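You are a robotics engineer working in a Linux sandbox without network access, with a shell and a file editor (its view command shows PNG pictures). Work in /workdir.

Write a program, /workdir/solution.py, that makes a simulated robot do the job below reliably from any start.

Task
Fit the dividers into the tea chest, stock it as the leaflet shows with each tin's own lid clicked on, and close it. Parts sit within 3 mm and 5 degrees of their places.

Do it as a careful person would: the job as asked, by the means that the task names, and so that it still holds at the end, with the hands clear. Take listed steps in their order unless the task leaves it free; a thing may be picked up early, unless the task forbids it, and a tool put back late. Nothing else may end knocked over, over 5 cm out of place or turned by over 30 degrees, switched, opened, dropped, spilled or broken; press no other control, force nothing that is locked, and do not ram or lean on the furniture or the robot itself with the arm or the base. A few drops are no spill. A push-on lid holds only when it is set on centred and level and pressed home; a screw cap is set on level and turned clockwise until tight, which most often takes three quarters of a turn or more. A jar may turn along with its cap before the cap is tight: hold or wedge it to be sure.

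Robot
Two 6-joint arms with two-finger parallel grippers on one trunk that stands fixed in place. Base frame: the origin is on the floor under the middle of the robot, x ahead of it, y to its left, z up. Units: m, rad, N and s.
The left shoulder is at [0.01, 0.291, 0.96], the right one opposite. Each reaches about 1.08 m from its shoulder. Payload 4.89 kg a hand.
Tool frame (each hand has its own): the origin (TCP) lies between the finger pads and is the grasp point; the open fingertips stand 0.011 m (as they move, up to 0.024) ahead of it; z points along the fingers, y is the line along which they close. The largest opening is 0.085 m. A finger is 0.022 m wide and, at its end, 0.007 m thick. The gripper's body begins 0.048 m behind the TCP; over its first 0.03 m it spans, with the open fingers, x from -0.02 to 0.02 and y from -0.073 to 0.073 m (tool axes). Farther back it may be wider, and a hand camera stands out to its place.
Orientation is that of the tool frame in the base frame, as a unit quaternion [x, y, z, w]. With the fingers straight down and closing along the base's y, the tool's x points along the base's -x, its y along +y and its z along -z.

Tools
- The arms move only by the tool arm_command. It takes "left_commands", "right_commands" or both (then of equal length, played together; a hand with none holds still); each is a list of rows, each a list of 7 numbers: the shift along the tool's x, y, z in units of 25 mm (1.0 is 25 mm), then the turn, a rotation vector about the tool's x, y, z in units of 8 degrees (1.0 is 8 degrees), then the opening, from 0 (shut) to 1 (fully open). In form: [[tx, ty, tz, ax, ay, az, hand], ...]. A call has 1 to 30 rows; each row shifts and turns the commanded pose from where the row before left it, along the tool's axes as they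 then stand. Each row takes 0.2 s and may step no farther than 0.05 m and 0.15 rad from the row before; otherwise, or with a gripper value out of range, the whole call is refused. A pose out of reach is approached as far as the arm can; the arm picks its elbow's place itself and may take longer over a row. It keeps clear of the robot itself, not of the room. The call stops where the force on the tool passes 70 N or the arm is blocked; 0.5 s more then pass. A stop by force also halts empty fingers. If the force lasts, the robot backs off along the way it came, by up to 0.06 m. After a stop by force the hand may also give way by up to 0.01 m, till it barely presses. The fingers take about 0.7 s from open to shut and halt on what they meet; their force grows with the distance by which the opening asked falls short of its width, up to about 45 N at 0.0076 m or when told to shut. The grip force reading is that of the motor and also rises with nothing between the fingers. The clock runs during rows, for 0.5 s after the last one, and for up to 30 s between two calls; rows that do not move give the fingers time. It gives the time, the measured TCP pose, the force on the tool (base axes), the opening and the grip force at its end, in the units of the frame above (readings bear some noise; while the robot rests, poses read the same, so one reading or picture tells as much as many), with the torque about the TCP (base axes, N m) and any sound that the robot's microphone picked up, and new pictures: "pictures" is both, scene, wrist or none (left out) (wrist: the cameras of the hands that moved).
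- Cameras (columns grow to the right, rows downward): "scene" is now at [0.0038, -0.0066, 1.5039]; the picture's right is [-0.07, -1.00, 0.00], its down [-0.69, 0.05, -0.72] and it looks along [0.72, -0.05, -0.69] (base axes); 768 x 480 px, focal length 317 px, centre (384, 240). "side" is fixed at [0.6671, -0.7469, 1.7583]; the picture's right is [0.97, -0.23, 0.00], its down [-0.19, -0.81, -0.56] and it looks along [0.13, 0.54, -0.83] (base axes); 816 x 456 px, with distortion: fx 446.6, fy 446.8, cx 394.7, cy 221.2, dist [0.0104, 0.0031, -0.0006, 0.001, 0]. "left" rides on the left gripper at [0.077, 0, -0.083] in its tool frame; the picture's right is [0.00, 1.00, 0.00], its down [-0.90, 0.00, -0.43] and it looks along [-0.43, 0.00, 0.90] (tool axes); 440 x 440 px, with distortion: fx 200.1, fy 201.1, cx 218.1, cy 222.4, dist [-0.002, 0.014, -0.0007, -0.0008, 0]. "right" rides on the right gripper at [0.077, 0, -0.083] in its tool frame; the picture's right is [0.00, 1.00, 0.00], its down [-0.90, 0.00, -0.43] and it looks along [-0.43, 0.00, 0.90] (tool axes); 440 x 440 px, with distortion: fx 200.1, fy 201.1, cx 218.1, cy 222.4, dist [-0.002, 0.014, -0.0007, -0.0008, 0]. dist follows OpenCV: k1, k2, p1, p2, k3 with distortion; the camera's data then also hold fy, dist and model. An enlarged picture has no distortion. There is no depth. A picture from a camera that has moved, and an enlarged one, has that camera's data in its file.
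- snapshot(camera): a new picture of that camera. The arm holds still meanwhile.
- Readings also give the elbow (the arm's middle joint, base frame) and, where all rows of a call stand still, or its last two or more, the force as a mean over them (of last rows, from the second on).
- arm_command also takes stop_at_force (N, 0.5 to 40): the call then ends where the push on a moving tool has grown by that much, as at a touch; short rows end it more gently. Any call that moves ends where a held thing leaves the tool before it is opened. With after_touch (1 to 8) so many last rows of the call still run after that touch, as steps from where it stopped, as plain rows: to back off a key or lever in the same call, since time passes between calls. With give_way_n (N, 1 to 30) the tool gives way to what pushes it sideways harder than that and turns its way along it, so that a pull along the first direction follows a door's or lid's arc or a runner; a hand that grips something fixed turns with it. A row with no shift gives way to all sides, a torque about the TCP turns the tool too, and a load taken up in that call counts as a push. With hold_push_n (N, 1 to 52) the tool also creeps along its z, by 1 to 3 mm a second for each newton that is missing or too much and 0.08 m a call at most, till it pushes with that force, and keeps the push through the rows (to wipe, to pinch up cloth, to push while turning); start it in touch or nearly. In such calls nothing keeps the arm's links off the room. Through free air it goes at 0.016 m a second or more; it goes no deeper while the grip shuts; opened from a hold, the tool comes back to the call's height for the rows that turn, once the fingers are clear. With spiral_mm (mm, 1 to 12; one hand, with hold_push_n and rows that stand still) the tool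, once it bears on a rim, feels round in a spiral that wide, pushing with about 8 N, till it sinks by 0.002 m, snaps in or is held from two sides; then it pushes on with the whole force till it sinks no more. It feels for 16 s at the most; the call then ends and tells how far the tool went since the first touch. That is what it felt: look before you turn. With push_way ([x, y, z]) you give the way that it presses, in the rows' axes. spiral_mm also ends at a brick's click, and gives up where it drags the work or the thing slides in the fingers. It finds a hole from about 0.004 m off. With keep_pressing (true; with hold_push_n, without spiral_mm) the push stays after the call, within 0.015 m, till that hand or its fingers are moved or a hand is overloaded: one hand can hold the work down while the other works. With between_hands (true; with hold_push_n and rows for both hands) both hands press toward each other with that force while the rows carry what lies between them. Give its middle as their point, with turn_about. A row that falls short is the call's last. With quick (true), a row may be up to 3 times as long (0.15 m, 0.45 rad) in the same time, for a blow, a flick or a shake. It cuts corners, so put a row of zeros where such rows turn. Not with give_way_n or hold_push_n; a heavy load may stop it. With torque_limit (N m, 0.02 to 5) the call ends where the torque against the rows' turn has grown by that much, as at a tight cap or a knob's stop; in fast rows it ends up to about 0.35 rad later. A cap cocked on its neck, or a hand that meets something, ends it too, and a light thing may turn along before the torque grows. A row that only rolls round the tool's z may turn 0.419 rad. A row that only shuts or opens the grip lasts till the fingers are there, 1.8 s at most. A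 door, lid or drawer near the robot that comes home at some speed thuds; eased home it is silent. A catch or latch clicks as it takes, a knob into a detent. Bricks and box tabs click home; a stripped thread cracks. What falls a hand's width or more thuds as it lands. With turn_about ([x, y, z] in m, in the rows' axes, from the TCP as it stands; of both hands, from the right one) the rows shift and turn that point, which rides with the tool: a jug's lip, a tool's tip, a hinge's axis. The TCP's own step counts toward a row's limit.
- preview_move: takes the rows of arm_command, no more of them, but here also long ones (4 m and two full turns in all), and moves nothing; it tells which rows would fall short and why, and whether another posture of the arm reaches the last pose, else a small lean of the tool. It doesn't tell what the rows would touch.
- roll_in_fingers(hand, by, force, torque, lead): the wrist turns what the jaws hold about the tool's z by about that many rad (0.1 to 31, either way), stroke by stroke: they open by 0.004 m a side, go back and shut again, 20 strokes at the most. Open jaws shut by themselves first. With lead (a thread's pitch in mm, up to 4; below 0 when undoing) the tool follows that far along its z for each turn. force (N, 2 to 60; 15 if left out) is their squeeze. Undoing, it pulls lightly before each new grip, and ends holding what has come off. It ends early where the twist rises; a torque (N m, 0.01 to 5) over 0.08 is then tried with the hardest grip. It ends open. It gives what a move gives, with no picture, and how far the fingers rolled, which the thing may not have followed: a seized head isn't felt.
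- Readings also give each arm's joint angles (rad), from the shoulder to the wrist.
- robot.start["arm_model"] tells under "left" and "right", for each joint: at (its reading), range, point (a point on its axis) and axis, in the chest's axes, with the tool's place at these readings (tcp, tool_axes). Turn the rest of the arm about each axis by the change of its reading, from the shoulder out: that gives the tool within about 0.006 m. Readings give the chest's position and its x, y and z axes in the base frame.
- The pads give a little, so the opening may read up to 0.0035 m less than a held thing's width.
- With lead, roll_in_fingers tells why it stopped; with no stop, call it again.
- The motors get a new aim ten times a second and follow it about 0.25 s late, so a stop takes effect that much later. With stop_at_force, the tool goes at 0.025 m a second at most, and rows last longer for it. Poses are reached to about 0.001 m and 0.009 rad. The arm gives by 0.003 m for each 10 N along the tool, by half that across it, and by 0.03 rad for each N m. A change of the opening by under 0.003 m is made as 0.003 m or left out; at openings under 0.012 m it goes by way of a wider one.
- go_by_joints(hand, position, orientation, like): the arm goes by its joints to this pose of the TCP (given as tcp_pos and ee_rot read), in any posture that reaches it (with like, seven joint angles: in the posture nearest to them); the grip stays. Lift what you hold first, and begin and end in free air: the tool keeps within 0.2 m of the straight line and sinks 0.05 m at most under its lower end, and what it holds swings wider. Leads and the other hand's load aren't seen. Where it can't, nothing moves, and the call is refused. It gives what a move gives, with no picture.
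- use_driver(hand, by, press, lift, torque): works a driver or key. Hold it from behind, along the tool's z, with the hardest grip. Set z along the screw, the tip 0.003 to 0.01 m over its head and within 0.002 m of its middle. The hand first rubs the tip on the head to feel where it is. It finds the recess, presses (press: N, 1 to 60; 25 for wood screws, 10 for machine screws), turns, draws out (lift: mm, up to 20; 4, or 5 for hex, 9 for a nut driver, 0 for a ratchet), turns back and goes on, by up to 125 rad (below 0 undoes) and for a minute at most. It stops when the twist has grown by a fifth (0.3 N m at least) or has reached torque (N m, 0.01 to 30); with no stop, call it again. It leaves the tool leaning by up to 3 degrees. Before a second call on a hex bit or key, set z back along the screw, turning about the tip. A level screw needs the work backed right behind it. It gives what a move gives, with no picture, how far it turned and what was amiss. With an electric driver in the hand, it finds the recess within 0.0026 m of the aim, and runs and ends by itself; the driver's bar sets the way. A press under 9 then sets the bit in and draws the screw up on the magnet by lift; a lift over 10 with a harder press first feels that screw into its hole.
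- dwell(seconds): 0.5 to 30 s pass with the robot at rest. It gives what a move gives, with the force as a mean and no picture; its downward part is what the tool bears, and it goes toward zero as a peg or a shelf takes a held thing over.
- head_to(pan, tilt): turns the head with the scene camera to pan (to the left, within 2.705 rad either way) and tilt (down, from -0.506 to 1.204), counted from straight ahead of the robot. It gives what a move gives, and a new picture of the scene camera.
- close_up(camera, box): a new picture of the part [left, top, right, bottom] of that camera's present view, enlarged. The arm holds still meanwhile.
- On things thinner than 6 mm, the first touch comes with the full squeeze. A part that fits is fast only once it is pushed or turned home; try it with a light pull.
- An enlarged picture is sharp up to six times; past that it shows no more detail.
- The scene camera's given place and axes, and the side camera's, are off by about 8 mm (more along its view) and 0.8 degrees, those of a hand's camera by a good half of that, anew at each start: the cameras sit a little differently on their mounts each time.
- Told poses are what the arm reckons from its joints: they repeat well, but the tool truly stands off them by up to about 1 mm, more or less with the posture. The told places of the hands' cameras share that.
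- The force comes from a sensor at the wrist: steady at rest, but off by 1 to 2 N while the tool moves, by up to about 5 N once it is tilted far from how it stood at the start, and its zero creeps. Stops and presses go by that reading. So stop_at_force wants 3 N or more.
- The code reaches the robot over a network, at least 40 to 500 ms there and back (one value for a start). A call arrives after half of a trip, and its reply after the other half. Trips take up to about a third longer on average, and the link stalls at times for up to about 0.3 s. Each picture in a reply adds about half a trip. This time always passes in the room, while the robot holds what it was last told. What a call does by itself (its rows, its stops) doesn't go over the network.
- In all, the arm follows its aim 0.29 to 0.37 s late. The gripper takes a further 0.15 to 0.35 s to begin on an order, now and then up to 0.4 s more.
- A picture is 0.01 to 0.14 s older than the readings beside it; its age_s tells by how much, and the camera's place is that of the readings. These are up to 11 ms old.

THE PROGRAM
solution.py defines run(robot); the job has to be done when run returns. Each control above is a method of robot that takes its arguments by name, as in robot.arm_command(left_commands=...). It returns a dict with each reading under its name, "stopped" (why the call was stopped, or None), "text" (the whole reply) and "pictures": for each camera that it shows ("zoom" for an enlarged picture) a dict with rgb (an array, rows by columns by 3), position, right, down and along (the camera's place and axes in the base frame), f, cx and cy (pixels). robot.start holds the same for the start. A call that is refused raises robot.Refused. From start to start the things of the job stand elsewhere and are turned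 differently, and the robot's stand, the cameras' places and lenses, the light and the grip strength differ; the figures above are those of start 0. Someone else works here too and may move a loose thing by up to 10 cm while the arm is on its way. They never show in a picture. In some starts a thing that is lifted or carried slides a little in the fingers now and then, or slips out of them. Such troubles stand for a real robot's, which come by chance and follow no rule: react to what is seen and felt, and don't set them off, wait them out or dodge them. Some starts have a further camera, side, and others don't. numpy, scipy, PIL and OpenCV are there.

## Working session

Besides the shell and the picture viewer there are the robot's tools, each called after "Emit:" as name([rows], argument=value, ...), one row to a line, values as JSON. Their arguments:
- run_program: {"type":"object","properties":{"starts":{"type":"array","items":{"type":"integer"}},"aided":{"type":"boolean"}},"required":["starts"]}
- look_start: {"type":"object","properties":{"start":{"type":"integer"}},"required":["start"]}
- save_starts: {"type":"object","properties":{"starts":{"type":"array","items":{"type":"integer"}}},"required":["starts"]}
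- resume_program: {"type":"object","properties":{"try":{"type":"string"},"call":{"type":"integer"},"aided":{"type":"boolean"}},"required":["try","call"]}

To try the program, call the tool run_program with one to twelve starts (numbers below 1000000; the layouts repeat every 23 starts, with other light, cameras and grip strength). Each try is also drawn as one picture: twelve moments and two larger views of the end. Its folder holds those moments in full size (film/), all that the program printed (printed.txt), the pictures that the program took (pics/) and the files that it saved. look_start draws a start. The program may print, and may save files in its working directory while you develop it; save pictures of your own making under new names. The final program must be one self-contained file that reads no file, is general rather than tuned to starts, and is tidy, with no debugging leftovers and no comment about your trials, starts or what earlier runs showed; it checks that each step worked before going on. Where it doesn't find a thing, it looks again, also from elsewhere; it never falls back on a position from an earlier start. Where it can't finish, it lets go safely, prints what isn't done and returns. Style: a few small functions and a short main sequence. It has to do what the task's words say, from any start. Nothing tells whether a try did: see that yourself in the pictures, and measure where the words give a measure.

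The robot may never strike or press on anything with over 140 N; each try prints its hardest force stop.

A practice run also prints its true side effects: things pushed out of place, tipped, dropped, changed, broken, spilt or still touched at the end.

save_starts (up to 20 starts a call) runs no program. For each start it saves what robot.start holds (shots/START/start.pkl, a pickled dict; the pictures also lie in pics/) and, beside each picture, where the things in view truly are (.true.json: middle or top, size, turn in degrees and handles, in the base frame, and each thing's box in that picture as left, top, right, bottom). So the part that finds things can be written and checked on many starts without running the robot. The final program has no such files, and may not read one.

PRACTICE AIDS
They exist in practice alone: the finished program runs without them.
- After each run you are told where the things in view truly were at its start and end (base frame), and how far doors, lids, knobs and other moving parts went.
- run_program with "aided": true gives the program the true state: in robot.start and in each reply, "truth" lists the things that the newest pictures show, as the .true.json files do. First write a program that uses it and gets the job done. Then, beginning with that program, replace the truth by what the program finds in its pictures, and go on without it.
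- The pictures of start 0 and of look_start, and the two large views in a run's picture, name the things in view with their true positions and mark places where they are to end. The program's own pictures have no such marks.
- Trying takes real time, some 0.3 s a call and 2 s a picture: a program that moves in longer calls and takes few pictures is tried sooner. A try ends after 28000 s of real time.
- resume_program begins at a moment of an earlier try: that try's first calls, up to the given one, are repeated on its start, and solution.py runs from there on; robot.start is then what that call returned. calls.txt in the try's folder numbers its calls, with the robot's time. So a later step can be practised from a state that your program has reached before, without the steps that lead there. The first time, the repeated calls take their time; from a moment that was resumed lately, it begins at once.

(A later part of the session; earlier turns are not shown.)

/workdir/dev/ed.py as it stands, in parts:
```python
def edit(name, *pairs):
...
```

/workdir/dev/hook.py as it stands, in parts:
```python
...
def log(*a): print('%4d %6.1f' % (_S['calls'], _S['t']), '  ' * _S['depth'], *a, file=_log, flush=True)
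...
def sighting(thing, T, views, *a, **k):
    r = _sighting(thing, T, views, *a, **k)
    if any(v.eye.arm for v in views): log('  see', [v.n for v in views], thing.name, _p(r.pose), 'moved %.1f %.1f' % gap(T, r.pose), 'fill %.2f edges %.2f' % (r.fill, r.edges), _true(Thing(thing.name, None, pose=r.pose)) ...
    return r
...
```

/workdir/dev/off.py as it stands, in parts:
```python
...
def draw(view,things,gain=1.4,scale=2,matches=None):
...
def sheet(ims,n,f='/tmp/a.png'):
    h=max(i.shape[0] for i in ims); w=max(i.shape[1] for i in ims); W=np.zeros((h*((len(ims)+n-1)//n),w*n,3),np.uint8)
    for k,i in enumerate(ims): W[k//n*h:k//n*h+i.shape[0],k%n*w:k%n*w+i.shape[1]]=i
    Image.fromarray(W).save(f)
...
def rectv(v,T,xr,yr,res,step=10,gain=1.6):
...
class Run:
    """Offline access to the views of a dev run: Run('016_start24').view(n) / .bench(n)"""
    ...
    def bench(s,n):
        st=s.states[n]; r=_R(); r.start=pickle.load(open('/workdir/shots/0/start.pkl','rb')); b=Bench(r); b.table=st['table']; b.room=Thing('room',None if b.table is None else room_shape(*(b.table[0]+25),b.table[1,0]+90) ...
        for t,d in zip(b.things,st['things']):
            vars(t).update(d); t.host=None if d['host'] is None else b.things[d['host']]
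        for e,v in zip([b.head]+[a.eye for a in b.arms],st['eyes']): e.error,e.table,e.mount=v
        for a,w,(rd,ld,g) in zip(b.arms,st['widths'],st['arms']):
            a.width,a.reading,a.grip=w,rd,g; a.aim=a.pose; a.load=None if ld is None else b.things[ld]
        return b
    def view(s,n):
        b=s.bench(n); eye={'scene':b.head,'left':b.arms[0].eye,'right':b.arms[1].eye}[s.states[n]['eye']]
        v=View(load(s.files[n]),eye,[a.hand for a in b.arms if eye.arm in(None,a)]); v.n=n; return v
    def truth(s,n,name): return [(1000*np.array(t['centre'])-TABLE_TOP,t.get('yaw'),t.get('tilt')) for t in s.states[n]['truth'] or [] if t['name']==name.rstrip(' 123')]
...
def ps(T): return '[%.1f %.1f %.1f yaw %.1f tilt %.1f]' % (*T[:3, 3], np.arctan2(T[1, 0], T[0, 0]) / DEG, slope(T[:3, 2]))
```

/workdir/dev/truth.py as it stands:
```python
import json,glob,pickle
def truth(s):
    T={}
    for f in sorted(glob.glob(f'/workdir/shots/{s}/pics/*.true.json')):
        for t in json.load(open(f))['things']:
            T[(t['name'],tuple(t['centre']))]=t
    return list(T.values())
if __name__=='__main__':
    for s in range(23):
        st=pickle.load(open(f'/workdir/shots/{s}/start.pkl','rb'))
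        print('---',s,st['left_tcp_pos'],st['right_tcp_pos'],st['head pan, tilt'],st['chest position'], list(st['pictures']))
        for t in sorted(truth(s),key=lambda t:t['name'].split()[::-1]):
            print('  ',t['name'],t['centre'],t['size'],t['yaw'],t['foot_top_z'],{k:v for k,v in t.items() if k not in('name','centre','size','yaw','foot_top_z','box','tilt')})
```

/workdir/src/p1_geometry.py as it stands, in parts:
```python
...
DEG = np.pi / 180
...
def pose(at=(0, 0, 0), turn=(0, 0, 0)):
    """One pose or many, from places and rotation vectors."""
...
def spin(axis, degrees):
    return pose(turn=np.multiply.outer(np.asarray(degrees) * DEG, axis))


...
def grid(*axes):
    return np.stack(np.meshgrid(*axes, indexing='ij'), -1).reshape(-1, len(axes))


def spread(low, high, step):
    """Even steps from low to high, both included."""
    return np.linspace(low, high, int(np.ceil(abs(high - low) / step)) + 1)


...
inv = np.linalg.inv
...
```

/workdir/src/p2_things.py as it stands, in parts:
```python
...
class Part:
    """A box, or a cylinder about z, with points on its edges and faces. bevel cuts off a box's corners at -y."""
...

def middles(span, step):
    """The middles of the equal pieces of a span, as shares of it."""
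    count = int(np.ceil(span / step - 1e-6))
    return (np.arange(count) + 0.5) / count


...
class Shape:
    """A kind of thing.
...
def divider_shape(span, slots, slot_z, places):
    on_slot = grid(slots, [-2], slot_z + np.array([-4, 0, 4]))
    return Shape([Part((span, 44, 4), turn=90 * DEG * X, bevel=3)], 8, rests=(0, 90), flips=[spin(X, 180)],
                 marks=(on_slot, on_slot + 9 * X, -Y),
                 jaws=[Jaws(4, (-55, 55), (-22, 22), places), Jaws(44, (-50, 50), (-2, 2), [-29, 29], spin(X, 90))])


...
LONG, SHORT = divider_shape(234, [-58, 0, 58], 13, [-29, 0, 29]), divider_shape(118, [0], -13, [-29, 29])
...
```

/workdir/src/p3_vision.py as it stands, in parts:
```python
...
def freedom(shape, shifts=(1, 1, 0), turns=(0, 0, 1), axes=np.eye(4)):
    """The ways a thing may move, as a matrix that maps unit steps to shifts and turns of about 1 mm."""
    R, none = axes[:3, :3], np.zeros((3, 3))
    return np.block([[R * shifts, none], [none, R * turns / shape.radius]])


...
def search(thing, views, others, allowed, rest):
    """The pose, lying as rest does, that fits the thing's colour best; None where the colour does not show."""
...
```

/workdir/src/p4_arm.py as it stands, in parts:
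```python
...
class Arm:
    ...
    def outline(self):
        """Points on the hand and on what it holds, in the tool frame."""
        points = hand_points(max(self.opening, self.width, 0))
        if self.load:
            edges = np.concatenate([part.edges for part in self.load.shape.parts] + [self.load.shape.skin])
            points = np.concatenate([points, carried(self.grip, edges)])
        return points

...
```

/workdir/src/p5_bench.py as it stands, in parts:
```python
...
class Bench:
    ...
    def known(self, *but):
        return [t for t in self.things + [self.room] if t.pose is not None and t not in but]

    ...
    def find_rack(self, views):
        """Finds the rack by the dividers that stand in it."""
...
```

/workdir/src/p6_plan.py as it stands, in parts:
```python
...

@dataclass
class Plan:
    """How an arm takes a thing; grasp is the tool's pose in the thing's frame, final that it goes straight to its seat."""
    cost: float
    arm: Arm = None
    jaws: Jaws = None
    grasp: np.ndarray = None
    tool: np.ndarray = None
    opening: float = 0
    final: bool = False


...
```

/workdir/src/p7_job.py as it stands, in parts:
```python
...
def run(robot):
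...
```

```bash
cd /workdir; ls runs; cat dev/off.py; cat dev/vw.py; cat dev/lg; cat dev/offs.py; cat dev/t_plan.py
```

```text
003_start0
004_start1
004_start2
004_start23
004_start3
005_start2
006_start7
007_start7
008_start10
008_start11
008_start12
008_start13
008_start14
008_start7
008_start8
008_start9
009_start10
010_start10
011_start10
012_start24
013_start25
013_start26
013_start27
013_start28
013_start29
013_start30
013_start31
013_start32
013_start33
013_start34
013_start46
014_start24
014_start26
015_start26
016_start24
016_start26
016_start29
016_start32
016_start34
016_start46
017_start26
017_start32
017_start34
017_start37
017_start42
017_start46
import sys,glob,json,time; sys.path.insert(0,'/workdir/dev')
from geo import load
from truth import truth
from PIL import Image
exec(''.join(open(f'/workdir/src/{n}.py').read() for n in('p1_geometry','p2_things','p3_vision','p4_arm','p5_bench','p6_plan')))
np.set_printoptions(precision=2,suppress=True,linewidth=170)
class FakeEye:
    def __init__(s,trust=1): s.error=np.eye(4); s.table=None; s.trust=trust; s.blur=.6
def draw(view,things,gain=1.4,scale=2,matches=None):
    im=cv2.resize(np.clip(view.rgb*gain,0,255).astype(np.uint8),None,fx=scale,fy=scale,interpolation=cv2.INTER_CUBIC)
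    for t in things:
        if t.pose is None: continue
        eye=(inv(t.pose)@view.pose)[:3,3]
        for p in t.shape.outline:
            pts=p.contours(eye)[0]; pts=pts[~np.any([q.hides(eye,pts,-.3) for q in t.shape.parts],0)]
            for u,v in (view.project(carried(t.pose,pts))+.5)*scale:
                if 0<=u<im.shape[1]-1 and 0<=v<im.shape[0]-1: im[int(v):int(v)+1+(scale>1),int(u):int(u)+1+(scale>1)]=(0,255,255) if t.colour not in('teal','white') else (255,0,255)
    return im
def sheet(ims,n,f='/tmp/a.png'):
    h=max(i.shape[0] for i in ims); w=max(i.shape[1] for i in ims); W=np.zeros((h*((len(ims)+n-1)//n),w*n,3),np.uint8)
    for k,i in enumerate(ims): W[k//n*h:k//n*h+i.shape[0],k%n*w:k%n*w+i.shape[1]]=i
    Image.fromarray(W).save(f)
def true_things(s):
    out=[]
    for t in truth(s%23):
        n=t['name']; c=n.split()[0]
        sh,col=(COVER,'wood') if n=='tea chest lid' else (CHEST,'wood') if n=='tea chest' else (LONG,'tan') if c=='long' else (SHORT,'tan') if c=='short' else (LID,c) if 'lid' in n else (TIN,c) if 'tin' in n else (CARTON,c)
        T=pose(1000*np.array(t['centre'])-TABLE_TOP)@spin(Z,t['yaw'])
        if sh is LID: T[2,3]=5.5
        out.append(Thing(n,sh,col,T))
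    return out
def dataset():
    for d in sorted(glob.glob('/workdir/runs/01[23]_*')):
        s=int(d.split('start')[1]); fs=sorted(glob.glob(d+'/pics/*zoom.png')); eyes=[FakeEye() for i in range(3)]
        views=[View(load(f),eyes[0 if i<5 else 1 if i<9 else 2]) for i,f in enumerate(fs)]
        things=true_things(s); g=grid(np.arange(650,1000,8),np.arange(-400,500,8),[0.])
        for e in eyes:
            px=[]
            for v in views:
                if v.eye is e:
                    uv=v.project(g); ok=v.inside(uv)&~v.hidden(g,things,12); px.append(pick(v.rgb,uv[ok]))
            e.table=np.median(np.concatenate(px),0)
        yield s,views,eyes,things
def calibrated():
    import pickle; cal=pickle.load(open('/workdir/dev/cal.pkl','rb'))
    for s,views,eyes,things in dataset():
        [t for t in things if t.shape is CHEST][0].pose=cal[s][0]
        for e,x in zip(eyes,cal[s][1]): e.error=x
        yield s,views,eyes,things
def feats(sh):
    r,g,b=np.moveaxis(np.log(sh+0.1),-1,0); return np.stack([r-g,b-g,(r+g+b)/3-0.1],-1)
from PIL import ImageDraw
def rectv(v,T,xr,yr,res,step=10,gain=1.6):
    xs=np.arange(*xr,res); ys=np.arange(yr[1],yr[0],-res); g=grid(ys,xs,[0.])[:,[1,0,2]]
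    im=Image.fromarray(np.clip(gain*pick(v.rgb,v.project(carried(T,g))),0,255).astype(np.uint8).reshape(len(ys),len(xs),3)); d=ImageDraw.Draw(im)
    for x in np.arange(np.ceil(xr[0]/step)*step,xr[1],step):
        u=(x-xr[0])/res; d.line([u,0,u,8],fill='cyan'); d.text((u+1,8),'%g'%x,fill='cyan')
        for y in np.arange(np.ceil(yr[0]/step)*step,yr[1],step): d.point((u,(yr[1]-y)/res),fill='cyan')
    for y in np.arange(np.ceil(yr[0]/step)*step,yr[1],step):
        w=(yr[1]-y)/res; d.line([0,w,8,w],fill='cyan'); d.text((9,w-4),'%g'%y,fill='cyan')
    return np.array(im)
import pickle
class _R: pass
class Run:
    """Offline access to the views of a dev run: Run('016_start24').view(n) / .bench(n)"""
    def __init__(s,name):
        s.dir=glob.glob(f'/workdir/runs/{name}*')[0]; s.files=sorted(glob.glob(s.dir+'/pics/*zoom.png'),key=lambda f:int(f.split('/')[-1].split('_')[0])); s.states=[]
        with open(s.dir+'/views.pkl','rb') as f:
            try:
                while True: s.states.append(pickle.load(f))
            except EOFError: pass
        s.files=s.files[len(s.files)-len(s.states):]
    def bench(s,n):
        st=s.states[n]; r=_R(); r.start=pickle.load(open('/workdir/shots/0/start.pkl','rb')); b=Bench(r); b.table=st['table']; b.room=Thing('room',None if b.table is None else room_shape(*(b.table[0]+25),b.table[1,0]+90),pose=st['room'])
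        for t,d in zip(b.things,st['things']):
            vars(t).update(d); t.host=None if d['host'] is None else b.things[d['host']]
        for e,v in zip([b.head]+[a.eye for a in b.arms],st['eyes']): e.error,e.table,e.mount=v
        for a,w,(rd,ld,g) in zip(b.arms,st['widths'],st['arms']):
            a.width,a.reading,a.grip=w,rd,g; a.aim=a.pose; a.load=None if ld is None else b.things[ld]
        return b
    def view(s,n):
        b=s.bench(n); eye={'scene':b.head,'left':b.arms[0].eye,'right':b.arms[1].eye}[s.states[n]['eye']]
        v=View(load(s.files[n]),eye,[a.hand for a in b.arms if eye.arm in(None,a)]); v.n=n; return v
    def truth(s,n,name): return [(1000*np.array(t['centre'])-TABLE_TOP,t.get('yaw'),t.get('tilt')) for t in s.states[n]['truth'] or [] if t['name']==name.rstrip(' 123')]
def named(b,name): return [t for t in b.things if t.name.startswith(name)][0]
def ps(T): return '[%.1f %.1f %.1f yaw %.1f tilt %.1f]' % (*T[:3, 3], np.arctan2(T[1, 0], T[0, 0]) / DEG, slope(T[:3, 2]))
# vw.py RUN n n n ... : sheet of views with the believed poses drawn
exec(open('/workdir/dev/off.py').read())
r=Run(sys.argv[1]); ims=[]; plain='-p' in sys.argv
for n in [int(a) for a in sys.argv[2:] if a!='-p']:
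    v=r.view(n); b=r.bench(n)
    im=draw(v,[] if plain else b.things,scale=1)
    if im.shape[1]>600: im=cv2.resize(im,(704,440))
    cv2.putText(im,'%d c%d'%(n,r.states[n]['call']),(5,15),0,0.5,(255,255,0)); ims.append(im)
rows=[[]]
for im in ims:
    if sum(i.shape[1] for i in rows[-1])+im.shape[1]>1600: rows.append([])
    rows[-1].append(im)
sheet([np.hstack(x) for x in rows],1)
#!/bin/bash
# lg RUN from to [grep -v pattern]
awk -v a=${2:-0} -v b=${3:-99999} '$1+0>=a && $1+0<=b || $1!~/^[0-9]+$/' /workdir/runs/$1*/log.txt | grep -vE "${4:-NOTHING}" | sed -E 's/^ *([0-9]+) +[0-9.]+ +/\1 /; s/ tilt 0\.0//g; s/ tilt 0$//; s/stopped in row ([0-9]+) \([a-z ]+\): /r\1 /; s/the force on the tool changed by as much as was asked; the comma/touch/; s/ +/ /g; s/final True/F/; s/tea bag //; s/ yaw / y/g; s/ tilt / t/g' | cut -c1-${W:-170}
import re,sys,glob,numpy as np
np.set_printoptions(precision=2,suppress=True,linewidth=200)
D={}
for f in sorted(glob.glob('/workdir/runs/%s*/log.txt'%sys.argv[1])):
    for l in open(f):
        m=re.search(r'remedy -> (.*) off \[(.*?)\] proud (\S+) turn (\S+) (\w+) (?:TRUE \[(.*?)\])?',l)
        if m and float(m[3])<10:
            k=m[1].split()[-1]; k='divider' if 'divider' in m[1] else 'cover' if 'chest' in m[1] else k
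            D.setdefault(k,[]).append([*map(float,m[2].split()),float(m[3]),float(m[4]),*(map(float,m[6].split()) if m[6] else [np.nan]*3)])
for k,v in D.items():
    v=np.array(v); e=v[:,:3]-v[:,5:]
    print(k,len(v),'mean',v[:,:5].mean(0),'sd',v[:,:5].std(0),'max miss %.1f proud %.1f turn %.1f'%(np.hypot(v[:,0],v[:,1]).max(),v[:,3].max(),v[:,4].max()),'| err mean',np.nanmean(e,0),'sd',np.nanstd(e,0))
exec(open('/workdir/dev/off.py').read())
import pickle
class R: pass
def mkbench(s):
    r=R(); r.start=pickle.load(open(f'/workdir/shots/{s}/start.pkl','rb')); b=Bench(r)
    b.table=np.array([(570,-600),(1180,700)]); b.room=Thing('room',room_shape(595,-575,1270),pose=pose())
    tr=true_things(s); sh=[x for x in tr if x.shape is SHORT]
    for t in b.things:
        m=[x for x in tr if x.name==t.name]
        if t.shape is SHORT: t.pose=sh.pop().pose
        elif m: t.pose=m[0].pose
    b.rack.pose=b.dividers[0].pose@pose((0,-51,-28))
    tins=list(b.tins.values()); lids=list(b.lids.values()); cs=list(b.cartons.values()); xs=(-87,-29,29,87)
    b.dividers[0].seat=pose(-7*Z)
    for d,x in zip(b.dividers[1:],(-58,0,58)): d.seat=pose((x,0,-7))@spin(Z,90)
    for t,l,c,x in zip(tins,lids,cs,xs): t.seat=pose((x*.993,28.4,-1)); l.seat=pose((x*.993,28.4,25.5)); c.seat=pose((x,-29,1))
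    b.cover.seat=pose(50*Z)
    for a in b.arms: a.reading={**a.reading,a.side+'_tcp_pos':(a.home[:3,3]+TABLE_TOP)/1000,a.side+'_ee_rot':[0,1,0,0]}
    return b,b.dividers+[tins[i] for i in(0,3,1,2)]+[lids[i] for i in(0,3,1,2)]+[cs[i] for i in(1,2,0,3)]+[b.cover]
def play(b,t,loud=True,steps=3):
    for k in range(steps):
        t0=time.time(); P=Planner(b,t)
        try: p=P.best()
        except Trouble as e: print('  ',e); return None
        a=p.arm; a.load,a.jaws,a.grip=t,p.jaws,inv(p.grasp)
        tool,d,direct=P.onward(a,p.final or p.jaws is not t.shape.jaws[0]); g=raised(tool,-d)@a.grip
        tip=(p.grasp@pose(fingertip(p.jaws.width)*Z))[:3,3]; a.width=p.jaws.width; a.reading={**a.reading,a.side+'_opening':p.jaws.width/1000}
        way=a.route(p.tool,a.above(tool,b.known()),a.ground(b.known()),a.outline()) is not None; a.load=None
        if loud or not way or not p.final: print('  %-22s %-5s cost %.1f open %d tilt %2.0f/%2.0f tip x%.0f z%.1f drop %.1f %s %.1fs %s'%(t.name,a.side,p.cost,p.opening-p.jaws.width,slope(-p.tool[:3,2]),slope(-tool[:3,2]),tip[0],tip[2],d,'' if p.final else ps(g),time.time()-t0,'' if way else 'NO ROUTE'))
        t.pose=g
        if p.final: return k
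if 't_plan' in sys.argv[0]:
  for s in [int(a) for a in sys.argv[1:] if a!='-q']:
    b,order=mkbench(s); print('start',s)
    for t in order:
        if t.pose is not None: play(b,t,'-q' not in sys.argv)
        t.pose=b.chest.pose@t.seat
```

```bash
cd /workdir; cat > /tmp/n.py <<'E'
exec(open('/workdir/dev/off.py').read())
ims=[]
for name in ('017_start42','017_start26','017_start46'):
    r=Run(name)
    for n in range(14,22):
        b=r.bench(n)
        if r.states[n]['eye']!='scene' and b.dividers[0].pose is not None and b.dividers[0].host is b.rack and r.states[n]['call']>45:
            v=r.view(n); T=r.bench(n+1).dividers[0].pose
            if name.endswith('42'): T=b.dividers[0].pose
            print(name,n,ps(T))
            ims.append(rectv(v,T@pose(22*Z),(-130,130),(-14,14),0.18,10,1.5)); break
sheet(ims,1)
E
python3 /tmp/n.py; dev/lg 017_start42 40 110 | head -40
```

```text
40 feel -> short 0.3 err [ 0.2 -0.1 0.2] 0.25
41 take -> opening 3.9 force 24.7 grip [-0.1 0.0 22.1 y180.0 t180.0]
41 set_down long divider
41 onward -> tool [845.9 70.7 52.1 y18.3] drop 0.0 F
43 see [19] tea chest [846.2 70.3 37.0 y18.2] moved 0.5 0.1 fill 0.97 edges 0.70 TRUE [846. 70. 37.] y18.0
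45 see [20, 21] tea chest [846.2 70.4 37.0 y18.3] moved 0.4 0.0 fill 0.91 edges 0.67 TRUE [846. 70. 37.] y18.0
45 see [20, 21] tea chest [846.2 70.4 37.0 y18.3] moved 5.9 0.0 fill 0.91 edges 0.67 TRUE [846. 70. 37.] y18.0
45 see [20, 21] tea chest [846.2 70.4 37.0 y18.3] moved 5.9 0.0 fill 0.91 edges 0.67 TRUE [846. 70. 37.] y18.0
45 see [20, 21] tea chest [846.2 70.4 37.0 y18.3] moved 5.9 0.1 fill 0.91 edges 0.67 TRUE [846. 70. 37.] y18.0
45 see [20, 21] tea chest [846.2 70.4 37.0 y18.3] moved 5.9 0.1 fill 0.91 edges 0.67 TRUE [846. 70. 37.] y18.0
46 see [22] long divider [846.9 71.7 111.9 y18.5 t0.3] moved 0.2 0.0 fill 0.84 edges 0.92 TRUE [850. 72. 112.] y-161.0
46 grip change [-0. 0.2 0. ] turn 0.0 slid 0.3
46 onward -> tool [846.2 70.0 52.1 y18.2] drop 0.0 F
48 feel -> short 2.0 err [0.5 1.2 1.5] 0.37
49 see [23] long divider [846.9 71.1 87.5 y18.5 t0.2] moved 0.3 0.0 fill 0.71 edges 0.86 TRUE [850. 72. 87.] y-162.0 t4
49 grip change [ 0. -0.3 0. ] turn -0.0 slid 0.3
50 STOP r12 touch [-0.6, 1.4, 2.3] [0.0, 0.1, 0.3]
50 feel -> short 35.0 err [ 1.2 0.5 35. ] 0.46
54 see [24] tea chest [846.4 70.6 37.0 y18.4] moved 0.3 0.1 fill 0.81 edges 0.64 TRUE [846. 70. 37.] y18.0
56 see [25, 26] tea chest [846.3 70.6 37.0 y18.4] moved 0.3 0.1 fill 0.83 edges 0.65 TRUE [846. 70. 37.] y18.0
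56 see [25, 26] tea chest [846.3 70.6 37.0 y-161.6] moved 7.8 1.4 fill 0.83 edges 0.65 TRUE [846. 70. 37.] y18.0
56 see [25, 26] tea chest [846.3 70.6 37.0 y-161.6] moved 7.8 1.4 fill 0.83 edges 0.65 TRUE [846. 70. 37.] y18.0
56 see [25, 26] tea chest [846.4 70.6 37.0 y-161.6] moved 7.8 1.1 fill 0.83 edges 0.65 TRUE [846. 70. 37.] y18.0
56 see [25, 26] tea chest [846.4 70.6 37.0 y-161.6] moved 7.8 1.1 fill 0.83 edges 0.65 TRUE [846. 70. 37.] y18.0
59 see [28] tea chest [846.4 70.1 37.0 y18.3] moved 0.5 0.1 fill 0.88 edges 0.70 TRUE [846. 70. 37.] y18.0
60 see [27, 29] long divider [847.8 72.3 28.5 y21.1 t2.8] moved 3.1 4.0 fill 0.31 edges 0.35 TRUE [851. 72. 62.] y-161.0 t17
60 find_again long divider cpu 55 pics 31
60 free_hands 
63 survey 
64 survey -> ['long divider']
64 seek long divider(array([846.3, 70. , 30. ]),)
70 see [31, 32, 33] long divider [851.1 71.8 62.7 y18.7 t16.7] moved 3.2 2.6 fill 0.85 edges 0.83 TRUE [851. 72. 62.] y-161.0 t17
70 see [31, 32, 33] long divider [851.1 71.8 62.7 y18.7 t16.8] moved 3.2 2.6 fill 0.85 edges 0.83 TRUE [851. 72. 62.] y-161.0 t17
70 see [31, 32, 33] long divider [854.4 76.0 53.6 y18.7 t28.9] moved 10.0 2.8 fill 0.46 edges 0.40 TRUE [851. 72. 62.] y-161.0 t17
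70 see [31, 32, 33] long divider [848.3 79.5 63.7 y18.7 t27.3] moved 8.0 4.8 fill 0.32 edges 0.45 TRUE [851. 72. 62.] y-161.0 t17
70 see [31, 32, 33] long divider [848.7 72.2 30.1 y17.1 t1.0] moved 3.1 1.5 fill 0.23 edges 0.34 TRUE [851. 72. 62.] y-161.0 t17
70 see [31, 32, 33] long divider [845.4 67.4 40.5 y16.8 t2.9] moved 10.9 3.2 fill 0.52 edges 0.42 TRUE [851. 72. 62.] y-161.0 t17
70 mark_votes -> [-0.18, -0.93]
70 seek -> [851.1 71.8 62.7 y18.7 t16.7]TRUE [851. 72. 62.] y-161.0 t17
72 see [34] tea chest [846.6 70.3 37.0 y18.3] moved 0.3 0.0 fill 0.90 edges 0.65 TRUE [846. 70. 37.] y18.0Traceback (most recent call last):
  File "/tmp/n.py", line 12, in <module>
    sheet(ims,1)
    ~~~~~^^^^^^^
  File "<string>", line 20, in sheet
ValueError: max() iterable argument is empty
```

View /tmp/a.png

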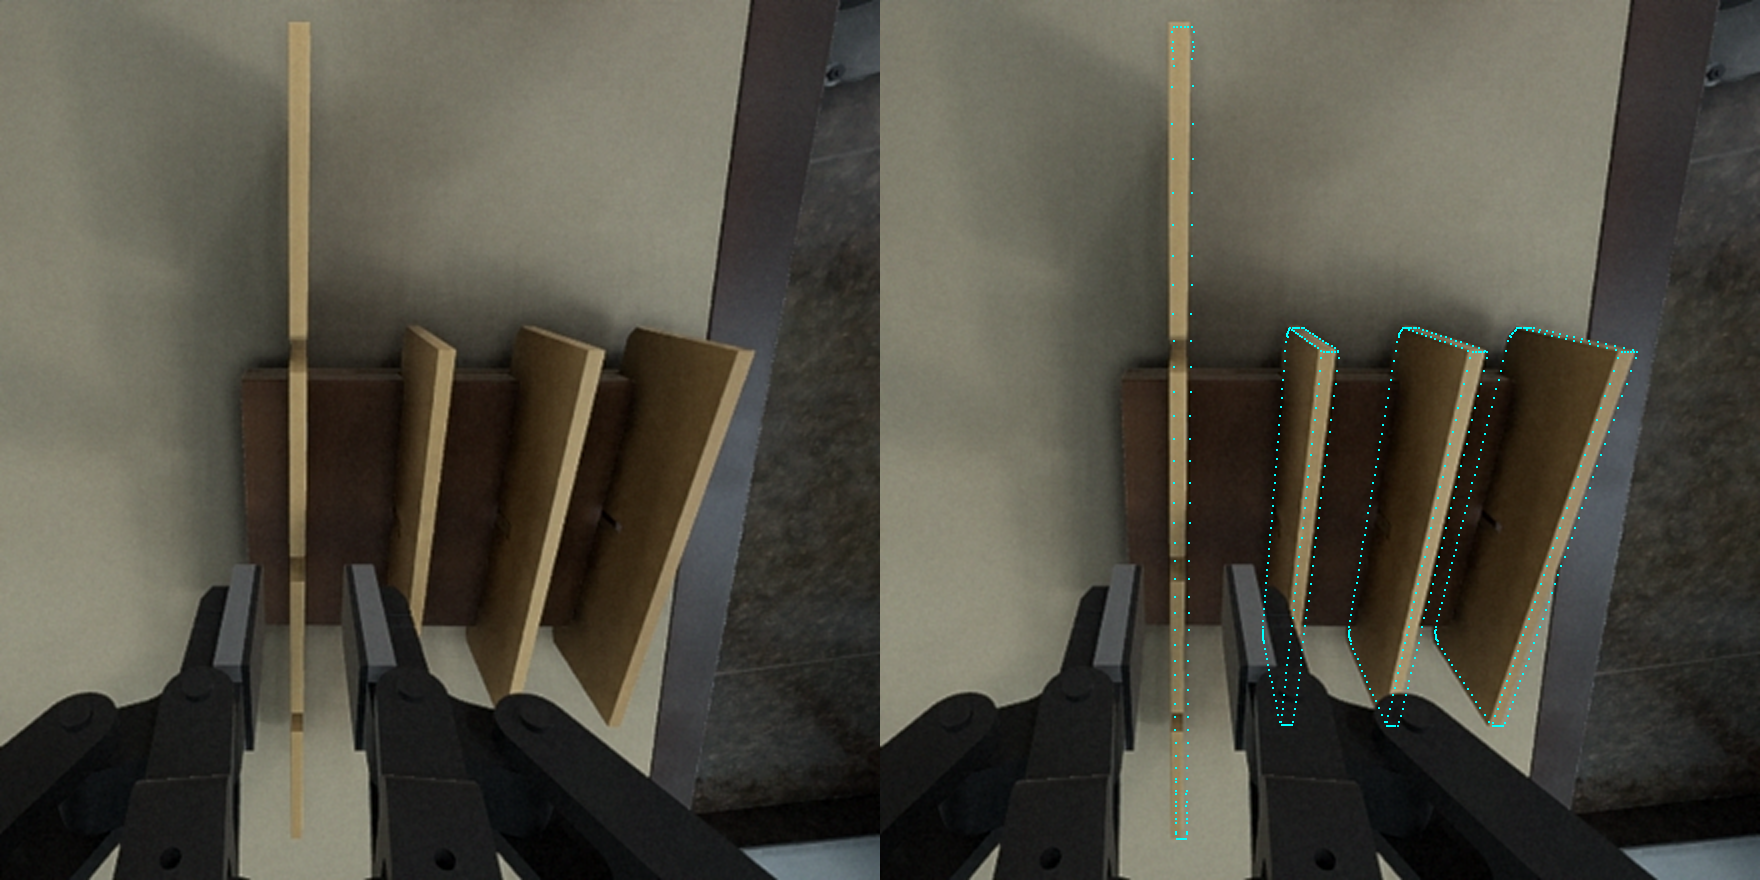

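```bash
cd /workdir; cat > /tmp/n.py <<'E'
exec(open('/workdir/dev/off.py').read())
ims=[]
for name,ns in (('017_start42',(18,31,33)),('017_start26',(18,)),('017_start46',(18,))):
    r=Run(name)
    for n in ns:
        b=r.bench(n); v=r.view(n); T=b.dividers[0].pose if n<30 else r.bench(34).dividers[0].pose
        print(name,n,ps(T), r.truth(n,'long divider'))
        ims.append(rectv(v,T@pose(22*Z),(-130,130),(-10,10),0.18,10,1.5) if n<30 else rectv(v,T@spin(X,90)@pose(2*Z*np.sign((inv(T)@v.pose)[1,3])*-1),(-130,130),(-10,26),0.18,10,1.5))
sheet(ims,1)
E
python3 /tmp/n.py
```

```text
017_start42 18 [737.9 366.1 28.0 yaw -100.6 tilt 0.0] [(array([739., 366.,  28.]), -101.0, 0)]
017_start42 31 [851.1 71.8 62.7 yaw 18.7 tilt 16.7] [(array([851.,  72.,  62.]), -161.0, 17)]
017_start42 33 [851.1 71.8 62.7 yaw 18.7 tilt 16.7] [(array([851.,  72.,  62.]), -161.0, 17)]
017_start26 18 [771.0 536.2 28.0 yaw -89.5 tilt 0.0] [(array([775., 537.,  28.]), -90.0, 0)]
017_start46 18 [779.3 321.8 28.0 yaw -101.3 tilt 0.0] [(array([780., 322.,  28.]), -101.0, 0)]
```

View /tmp/a.png

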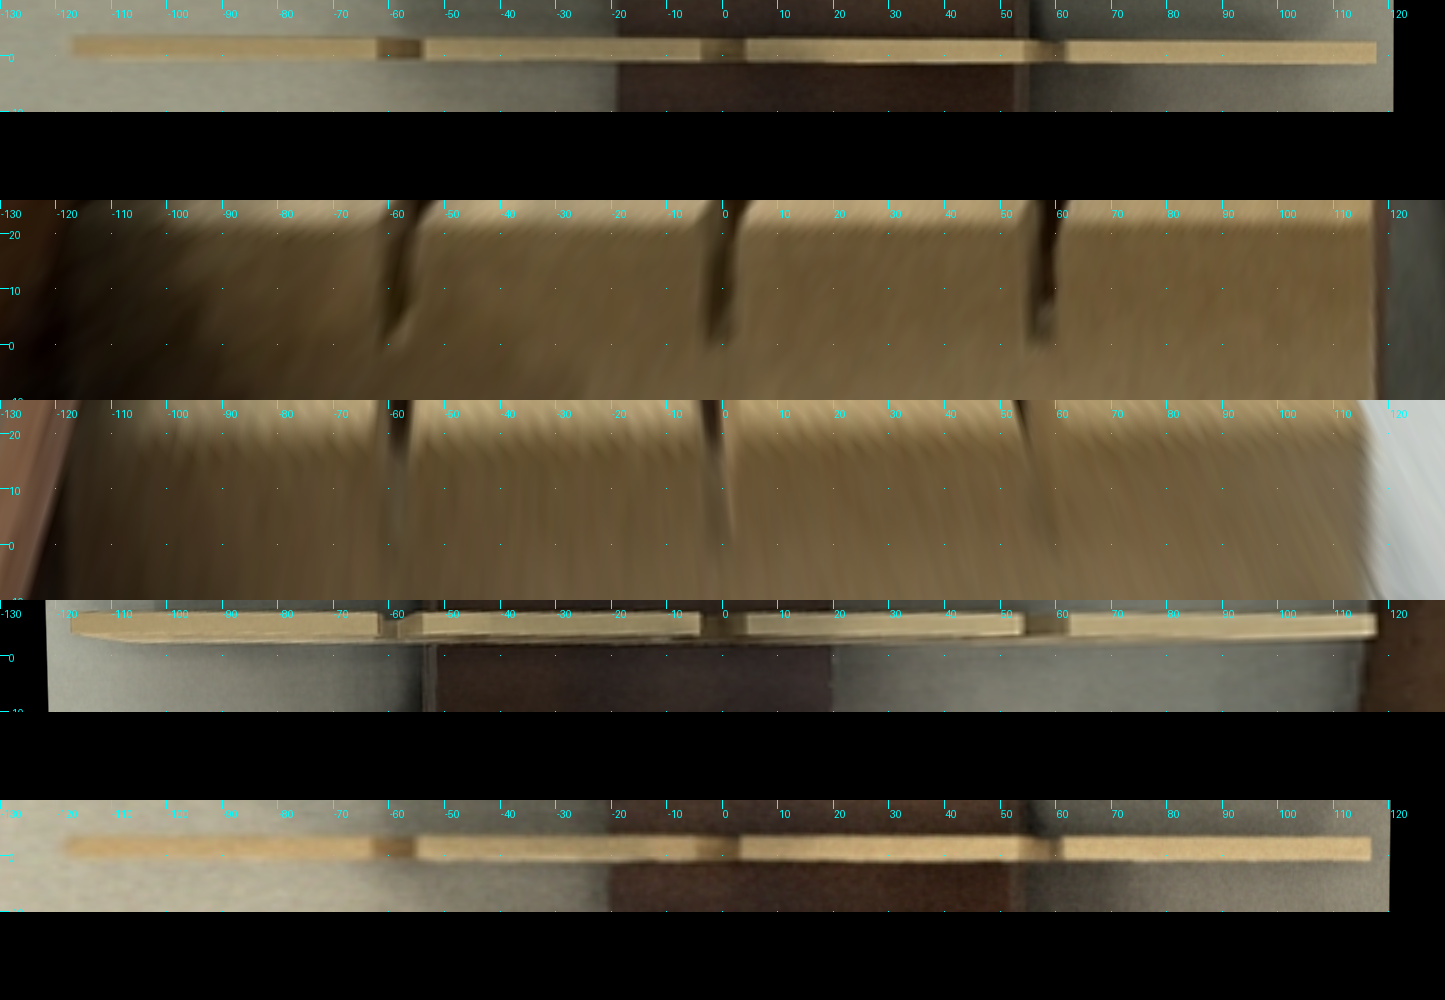

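```bash
cd /workdir; cat dev/ed.py; cat > /tmp/e.py <<'E'
exec(open('/workdir/dev/ed.py').read())
edit('p2',('''def middles(span, step):''','''@dataclass
class Lines:
    """Points on edges that belong to no part, and the way they run."""
    points: np.ndarray
    way: np.ndarray

    def contours(self, eye):
        return self.points, 0 * self.points + self.way


def middles(span, step):'''),
('''    return Shape([Part((span, 44, 4), turn=90 * DEG * X, bevel=3)], 8, rests=(0, 90), flips=[spin(X, 180)],
''','''    plate = Part((span, 44, 4), turn=90 * DEG * X, bevel=3)
    mouths = Lines(grid(np.add.outer(slots, (-4.3, 4.3)).ravel(), spread(-1.5, 1.5, 0.6), [22 * np.sign(slot_z)]), Y)
    return Shape([plate], 8, outline=[plate, mouths], rests=(0, 90), flips=[spin(X, 180)],
'''))
E
python3 /tmp/e.py; cat > /tmp/n.py <<'E'
exec(open('/workdir/dev/off.py').read())
import re
for d in sorted(glob.glob('/workdir/runs/017*')):
    r=Run(d.split('/')[-1])
    for l in open(d+'/log.txt'):
        m=re.search(r'see \[(\d+)\] long divider',l)
        if m:
            n=int(m[1]); b=r.bench(n); v=r.view(n); t=b.dividers[0]; arm=[a for a in b.arms if a.load is t]
            if arm: s=sighting(t,t.pose,[v],b.known(t),freedom(t.shape,(1,1,1),(0,1,0),arm[0].pose),7,6)
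            else:
                if t.host is b.rack: b.find_rack([v])
                s=sighting(t,t.pose,[v],b.known(t),freedom(t.shape),6)
            print(d[-2:],n,'held' if arm else '    ',ps(s.pose),'%.2f %.2f'%(s.fill,s.edges),'| old',l.split('divider')[1].strip())
E
python3 /tmp/n.py
```

```text
def edit(name, *pairs):
    import glob
    p=glob.glob(f'/workdir/src/{name}*.py')[0] if name!='hook' else '/workdir/dev/hook.py'; s=open(p).read()
    for a,b in pairs:
        if isinstance(a,tuple):
            i=s.index(a[0]); j=s.index(a[1],i) if a[1] else len(s); s=s[:i]+b+s[j:]
        else:
            assert a in s,a
            s=s.replace(a,b)
    open(p,'w').write(s)
26 18      [776.8 536.3 28.0 yaw -89.6 tilt 0.0] 0.92 0.76 | old [776.8 536.8 28.0 yaw -89.6 tilt 0.0] moved 0.3 0.0 fill 0.92 edges 0.74 TRUE [775. 537.  28.] yaw -90.0 tilt 0
26 20 held [739.4 222.6 109.8 yaw -97.4 tilt 0.2] 0.81 0.69 | old [739.4 222.8 109.7 yaw -97.4 tilt 0.2] moved 0.3 0.0 fill 0.81 edges 0.74 TRUE [739. 223. 110.] yaw -97.0 tilt 0
26 21 held [742.4 221.2 85.8 yaw -97.2 tilt 0.1] 0.84 0.76 | old [742.4 221.5 86.1 yaw -97.2 tilt 0.1] moved 0.6 0.0 fill 0.84 edges 0.83 TRUE [742. 222.  86.] yaw -97.0 tilt 0
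34 18      [731.8 320.2 28.0 yaw -76.5 tilt 0.0] 0.98 0.79 | old [731.7 320.8 28.0 yaw -76.5 tilt 0.0] moved 0.4 0.0 fill 0.98 edges 0.80 TRUE [732. 320.  28.] yaw -76.0 tilt 0
34 22 held [741.6 72.9 112.3 yaw -151.9 tilt 0.2] 0.59 0.85 | old [742.0 73.2 112.1 yaw -151.9 tilt 0.3] moved 0.5 0.0 fill 0.60 edges 0.90 TRUE [742.  72. 112.] yaw -152.0 tilt 0
34 23 held [744.6 72.4 86.1 yaw -151.9 tilt 0.2] 0.57 0.82 | old [745.0 72.7 85.6 yaw -151.9 tilt 0.2] moved 0.2 0.0 fill 0.56 edges 0.92 TRUE [744.  72.  86.] yaw -152.0 tilt 0
37 18      [790.2 408.9 28.0 yaw -125.9 tilt 0.0] 0.96 0.79 | old [790.3 409.0 28.0 yaw -125.9 tilt 0.0] moved 0.1 0.0 fill 0.96 edges 0.79 TRUE [790. 409.  28.] yaw -125.0 tilt 0
37 22 held [858.0 150.1 112.2 yaw 92.9 tilt 0.1] 0.76 0.65 | old [858.1 149.7 112.2 yaw 92.9 tilt 0.1] moved 0.3 0.0 fill 0.76 edges 0.74 TRUE [858. 149. 112.] yaw -87.0 tilt 0
37 23 held [859.3 150.2 86.3 yaw 93.3 tilt 0.1] 0.79 0.71 | old [859.4 149.9 86.2 yaw 93.3 tilt 0.1] moved 0.3 0.0 fill 0.79 edges 0.83 TRUE [859. 150.  86.] yaw -86.0 tilt 0
42 18      [739.0 365.8 28.0 yaw -100.9 tilt 0.0] 0.97 0.78 | old [738.3 362.6 28.0 yaw -100.9 tilt 0.0] moved 2.9 0.0 fill 0.97 edges 0.80 TRUE [739. 366.  28.] yaw -101.0 tilt 0
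42 22 held [846.8 71.7 111.9 yaw 18.5 tilt 0.3] 0.84 0.68 | old [846.9 71.7 111.9 yaw 18.5 tilt 0.3] moved 0.2 0.0 fill 0.84 edges 0.92 TRUE [850.  72. 112.] yaw -161.0 tilt 0
42 23 held [847.2 71.3 87.6 yaw 18.5 tilt 0.2] 0.74 0.75 | old [846.9 71.1 87.5 yaw 18.5 tilt 0.2] moved 0.3 0.0 fill 0.71 edges 0.86 TRUE [850.  72.  87.] yaw -162.0 tilt 4
42 70      [850.4 73.1 62.8 yaw 17.9 tilt 16.8] 0.96 0.84 | old [850.6 73.1 62.8 yaw 17.8 tilt 16.8] moved 0.6 0.0 fill 0.96 edges 0.88 TRUE [851.  73.  62.] yaw -162.0 tilt 17
42 74 held [847.6 70.5 110.0 yaw 18.3 tilt 0.3] 0.83 0.82 | old [847.7 70.5 110.0 yaw 18.3 tilt 0.3] moved 0.1 0.0 fill 0.83 edges 0.95 TRUE [848.  70. 109.] yaw -162.0 tilt 1
42 75 held [846.8 70.1 85.9 yaw 18.3 tilt 0.3] 0.83 0.84 | old [846.8 70.1 85.8 yaw 18.3 tilt 0.3] moved 0.0 0.0 fill 0.83 edges 0.95 TRUE [847.  70.  85.] yaw -162.0 tilt 0
46 18      [780.8 322.2 28.0 yaw -101.3 tilt 0.0] 0.96 0.78 | old [780.7 321.8 28.0 yaw -101.3 tilt 0.0] moved 0.3 0.0 fill 0.96 edges 0.80 TRUE [780. 322.  28.] yaw -101.0 tilt 0
46 22 held [788.6 69.2 111.8 yaw -10.0 tilt 0.2] 0.82 0.78 | old [788.3 69.3 111.2 yaw -10.0 tilt 0.2] moved 0.6 0.0 fill 0.81 edges 0.94 TRUE [788.  69. 111.] yaw 170.0 tilt 0
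46 23 held [788.4 68.3 86.6 yaw -10.0 tilt 0.2] 0.79 0.77 | old [788.3 68.3 86.6 yaw -10.0 tilt 0.2] moved 0.4 0.0 fill 0.79 edges 0.93 TRUE [788.  68.  86.] yaw 170.0 tilt 0
```

```bash
cd /workdir; cat > /tmp/n.py <<'E'
exec(open('/workdir/dev/off.py').read())
ims=[]
for name,n in (('017_start42',22),('017_start42',23),('017_start37',22),('017_start46',22)):
    r=Run(name); b=r.bench(n); v=r.view(n); t=b.dividers[0]
    im=draw(v,[t],scale=2,gain=1.6); ims.append(im[:,290:590]); ims.append(draw(v,[],scale=2,gain=1.6)[:,380:500])
sheet([np.hstack(ims)],1)
E
python3 /tmp/n.py
```

```text
(no output)
```

View /tmp/a.png

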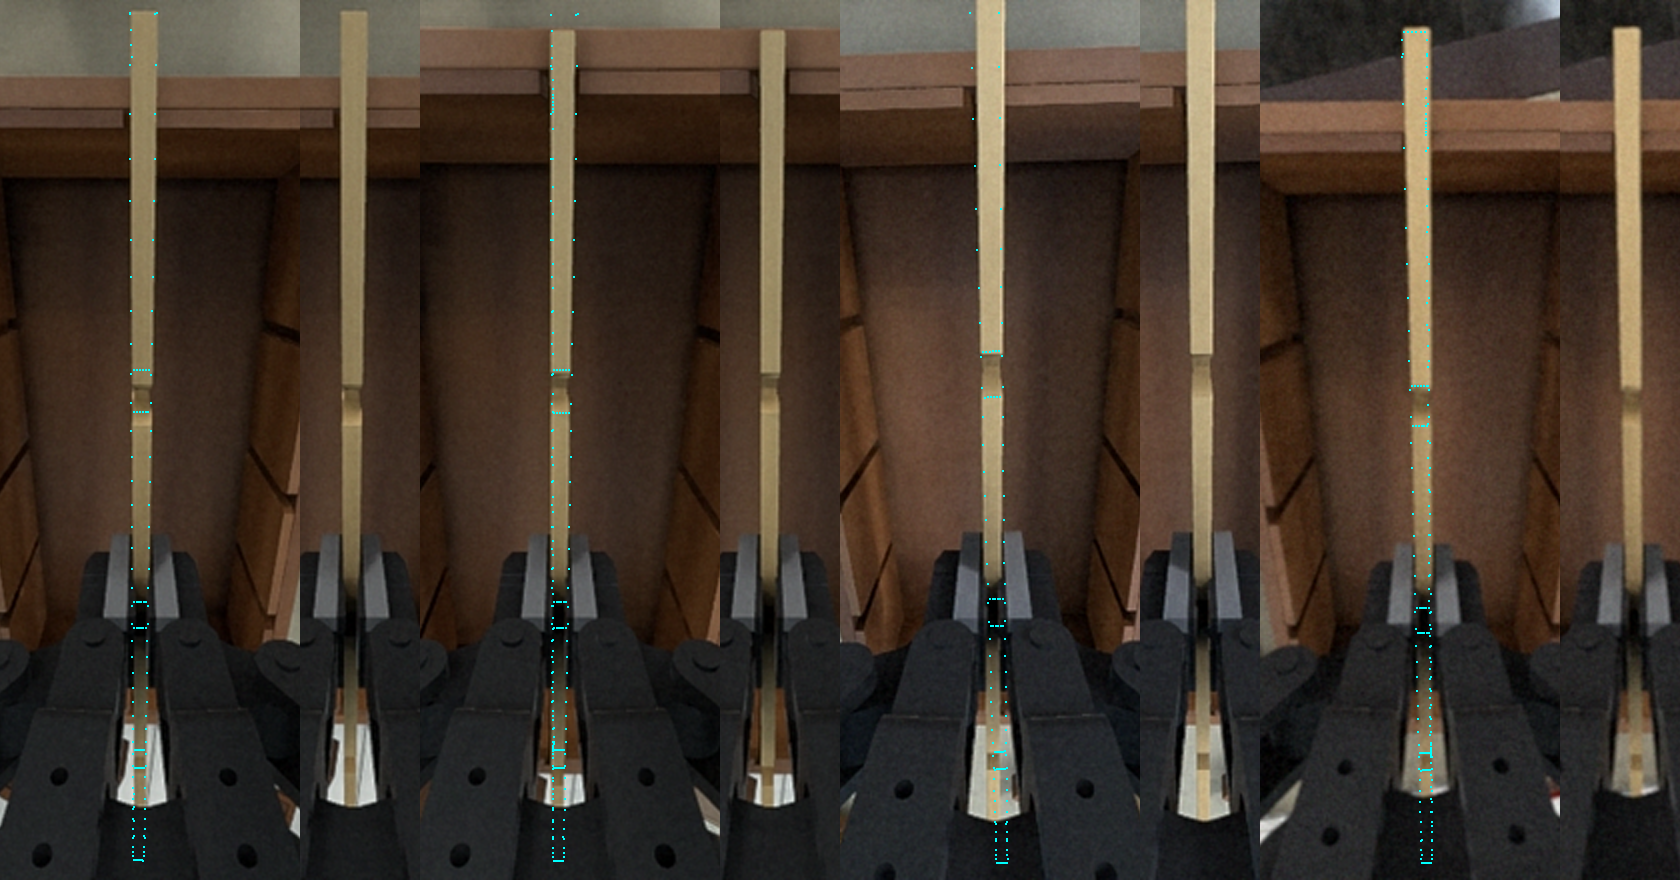

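```bash
cd /workdir; cat > /tmp/n.py <<'E'
exec(open('/workdir/dev/off.py').read())
import re
for d in sorted(glob.glob('/workdir/runs/017*')):
    r=Run(d.split('/')[-1])
    for l in open(d+'/log.txt'):
        m=re.search(r'see \[(\d+)\] long divider',l)
        if m:
            n=int(m[1]); b=r.bench(n); v=r.view(n); t=b.dividers[0]; arm=[a for a in b.arms if a.load is t]
            if not arm: continue
            a=arm[0]; out=[]
            for step,loy in ((0.6,6),(0.6,3),(0.25,6)):
                LONG.outline[1].points=grid(np.add.outer([-58,0,58], (-4.3, 4.3)).ravel(), spread(-1.2, 1.2, step*.8), [22])
                for off in (pose(),pose((6,0,2))@spin(Y,2)):
                    T0=a.pose@off@inv(a.pose)@t.pose
                    s=sighting(t,T0,[v],b.known(t),freedom(t.shape,(1,1,1),(0,1,0),a.pose),7,loy)
                    dd=(inv(t.pose)@s.pose); out.append('%4.1f %4.1f %4.1f e%.2f'%(dd[0,3],dd[2,3],np.arctan2(dd[0,2],dd[0,0])/DEG,s.edges))
            print(d[-2:],n,' | '.join(out))
E
python3 /tmp/n.py
```

```text
26 20  0.2  0.0  0.0 e0.69 | -6.5 -1.9  2.0 e0.53 |  0.2  0.1  0.0 e0.70 | -8.2 -9.6  2.2 e0.58 |  0.2  0.1  0.0 e0.65 | -8.7  4.0 -0.5 e0.60
26 21  0.3  0.1  0.0 e0.76 | -0.1 -0.3  1.0 e0.75 |  0.3  0.1  0.0 e0.76 | -9.4  3.1  1.8 e0.68 |  0.4 -0.1  0.0 e0.71 | -0.5  4.7  0.3 e0.71
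34 22  0.5  0.1  0.0 e0.86 | -0.2  1.0  0.6 e0.85 |  0.4  0.4  0.0 e0.86 |  1.1 -0.2 -0.8 e0.85 |  0.4  0.4  0.0 e0.83 |  0.2  0.5  0.2 e0.83
34 23  0.5  0.5  0.0 e0.82 | -1.5  2.5  2.3 e0.76 |  0.6  0.4 -0.0 e0.82 | -9.4  2.9  1.9 e0.66 |  0.6  0.5 -0.0 e0.78 | -9.0  2.5  1.5 e0.56
37 22  0.2  0.0  0.0 e0.65 | -6.7 -2.2  2.1 e0.58 |  0.3 -0.0  0.1 e0.66 | -1.0 -9.5  5.0 e0.63 |  0.3 -0.1  0.2 e0.59 | -6.6 -2.3  2.0 e0.50
37 23  0.3  0.1  0.0 e0.69 | -6.7 -1.9  2.0 e0.50 |  0.4  0.0  0.1 e0.69 | -0.8  6.9  0.1 e0.71 |  0.4  0.3 -0.0 e0.61 | -8.1  3.8 -1.2 e0.62
42 22  3.2  0.9 -0.9 e0.74 | -6.5 -2.0  2.1 e0.76 |  2.5  1.7  0.1 e0.81 | -6.6 -2.1  2.2 e0.77 |  2.4  1.7  0.2 e0.74 | -6.4 -2.0  2.0 e0.65
42 23  0.4  0.2  0.0 e0.74 | -6.2 -2.1  2.0 e0.72 |  0.5  0.3  0.0 e0.75 | -6.1 -2.2  2.1 e0.73 |  0.5  0.3  0.0 e0.65 | -6.0 -2.4  2.0 e0.63
42 74 -0.1  0.0 -0.0 e0.83 | -7.1 -2.2  2.0 e0.74 | -0.1  0.0 -0.0 e0.83 | -7.2 -2.3  2.0 e0.75 | -0.1  0.1 -0.0 e0.76 | -7.2 -2.3  2.0 e0.64
42 75 -0.0  0.1 -0.0 e0.84 | -7.1 -2.1  2.1 e0.74 | -0.0  0.2 -0.0 e0.83 | -7.1 -2.2  2.0 e0.75 | -0.0  0.2 -0.0 e0.77 | -7.1 -2.2  2.0 e0.63
46 22  0.1  0.9  0.0 e0.78 | -9.7  3.4  1.5 e0.71 |  0.1  1.1  0.0 e0.79 | -9.2 -0.5  2.0 e0.74 |  0.1  1.0  0.1 e0.70 | -0.3 -9.4  4.3 e0.63
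46 23 -0.2  0.2  0.1 e0.75 | -6.8 -2.0  2.0 e0.67 | -0.2  0.2  0.4 e0.77 | -8.5 -1.6  1.9 e0.69 | -0.2  0.1  0.2 e0.64 | -8.8  0.4  1.3 e0.62
```

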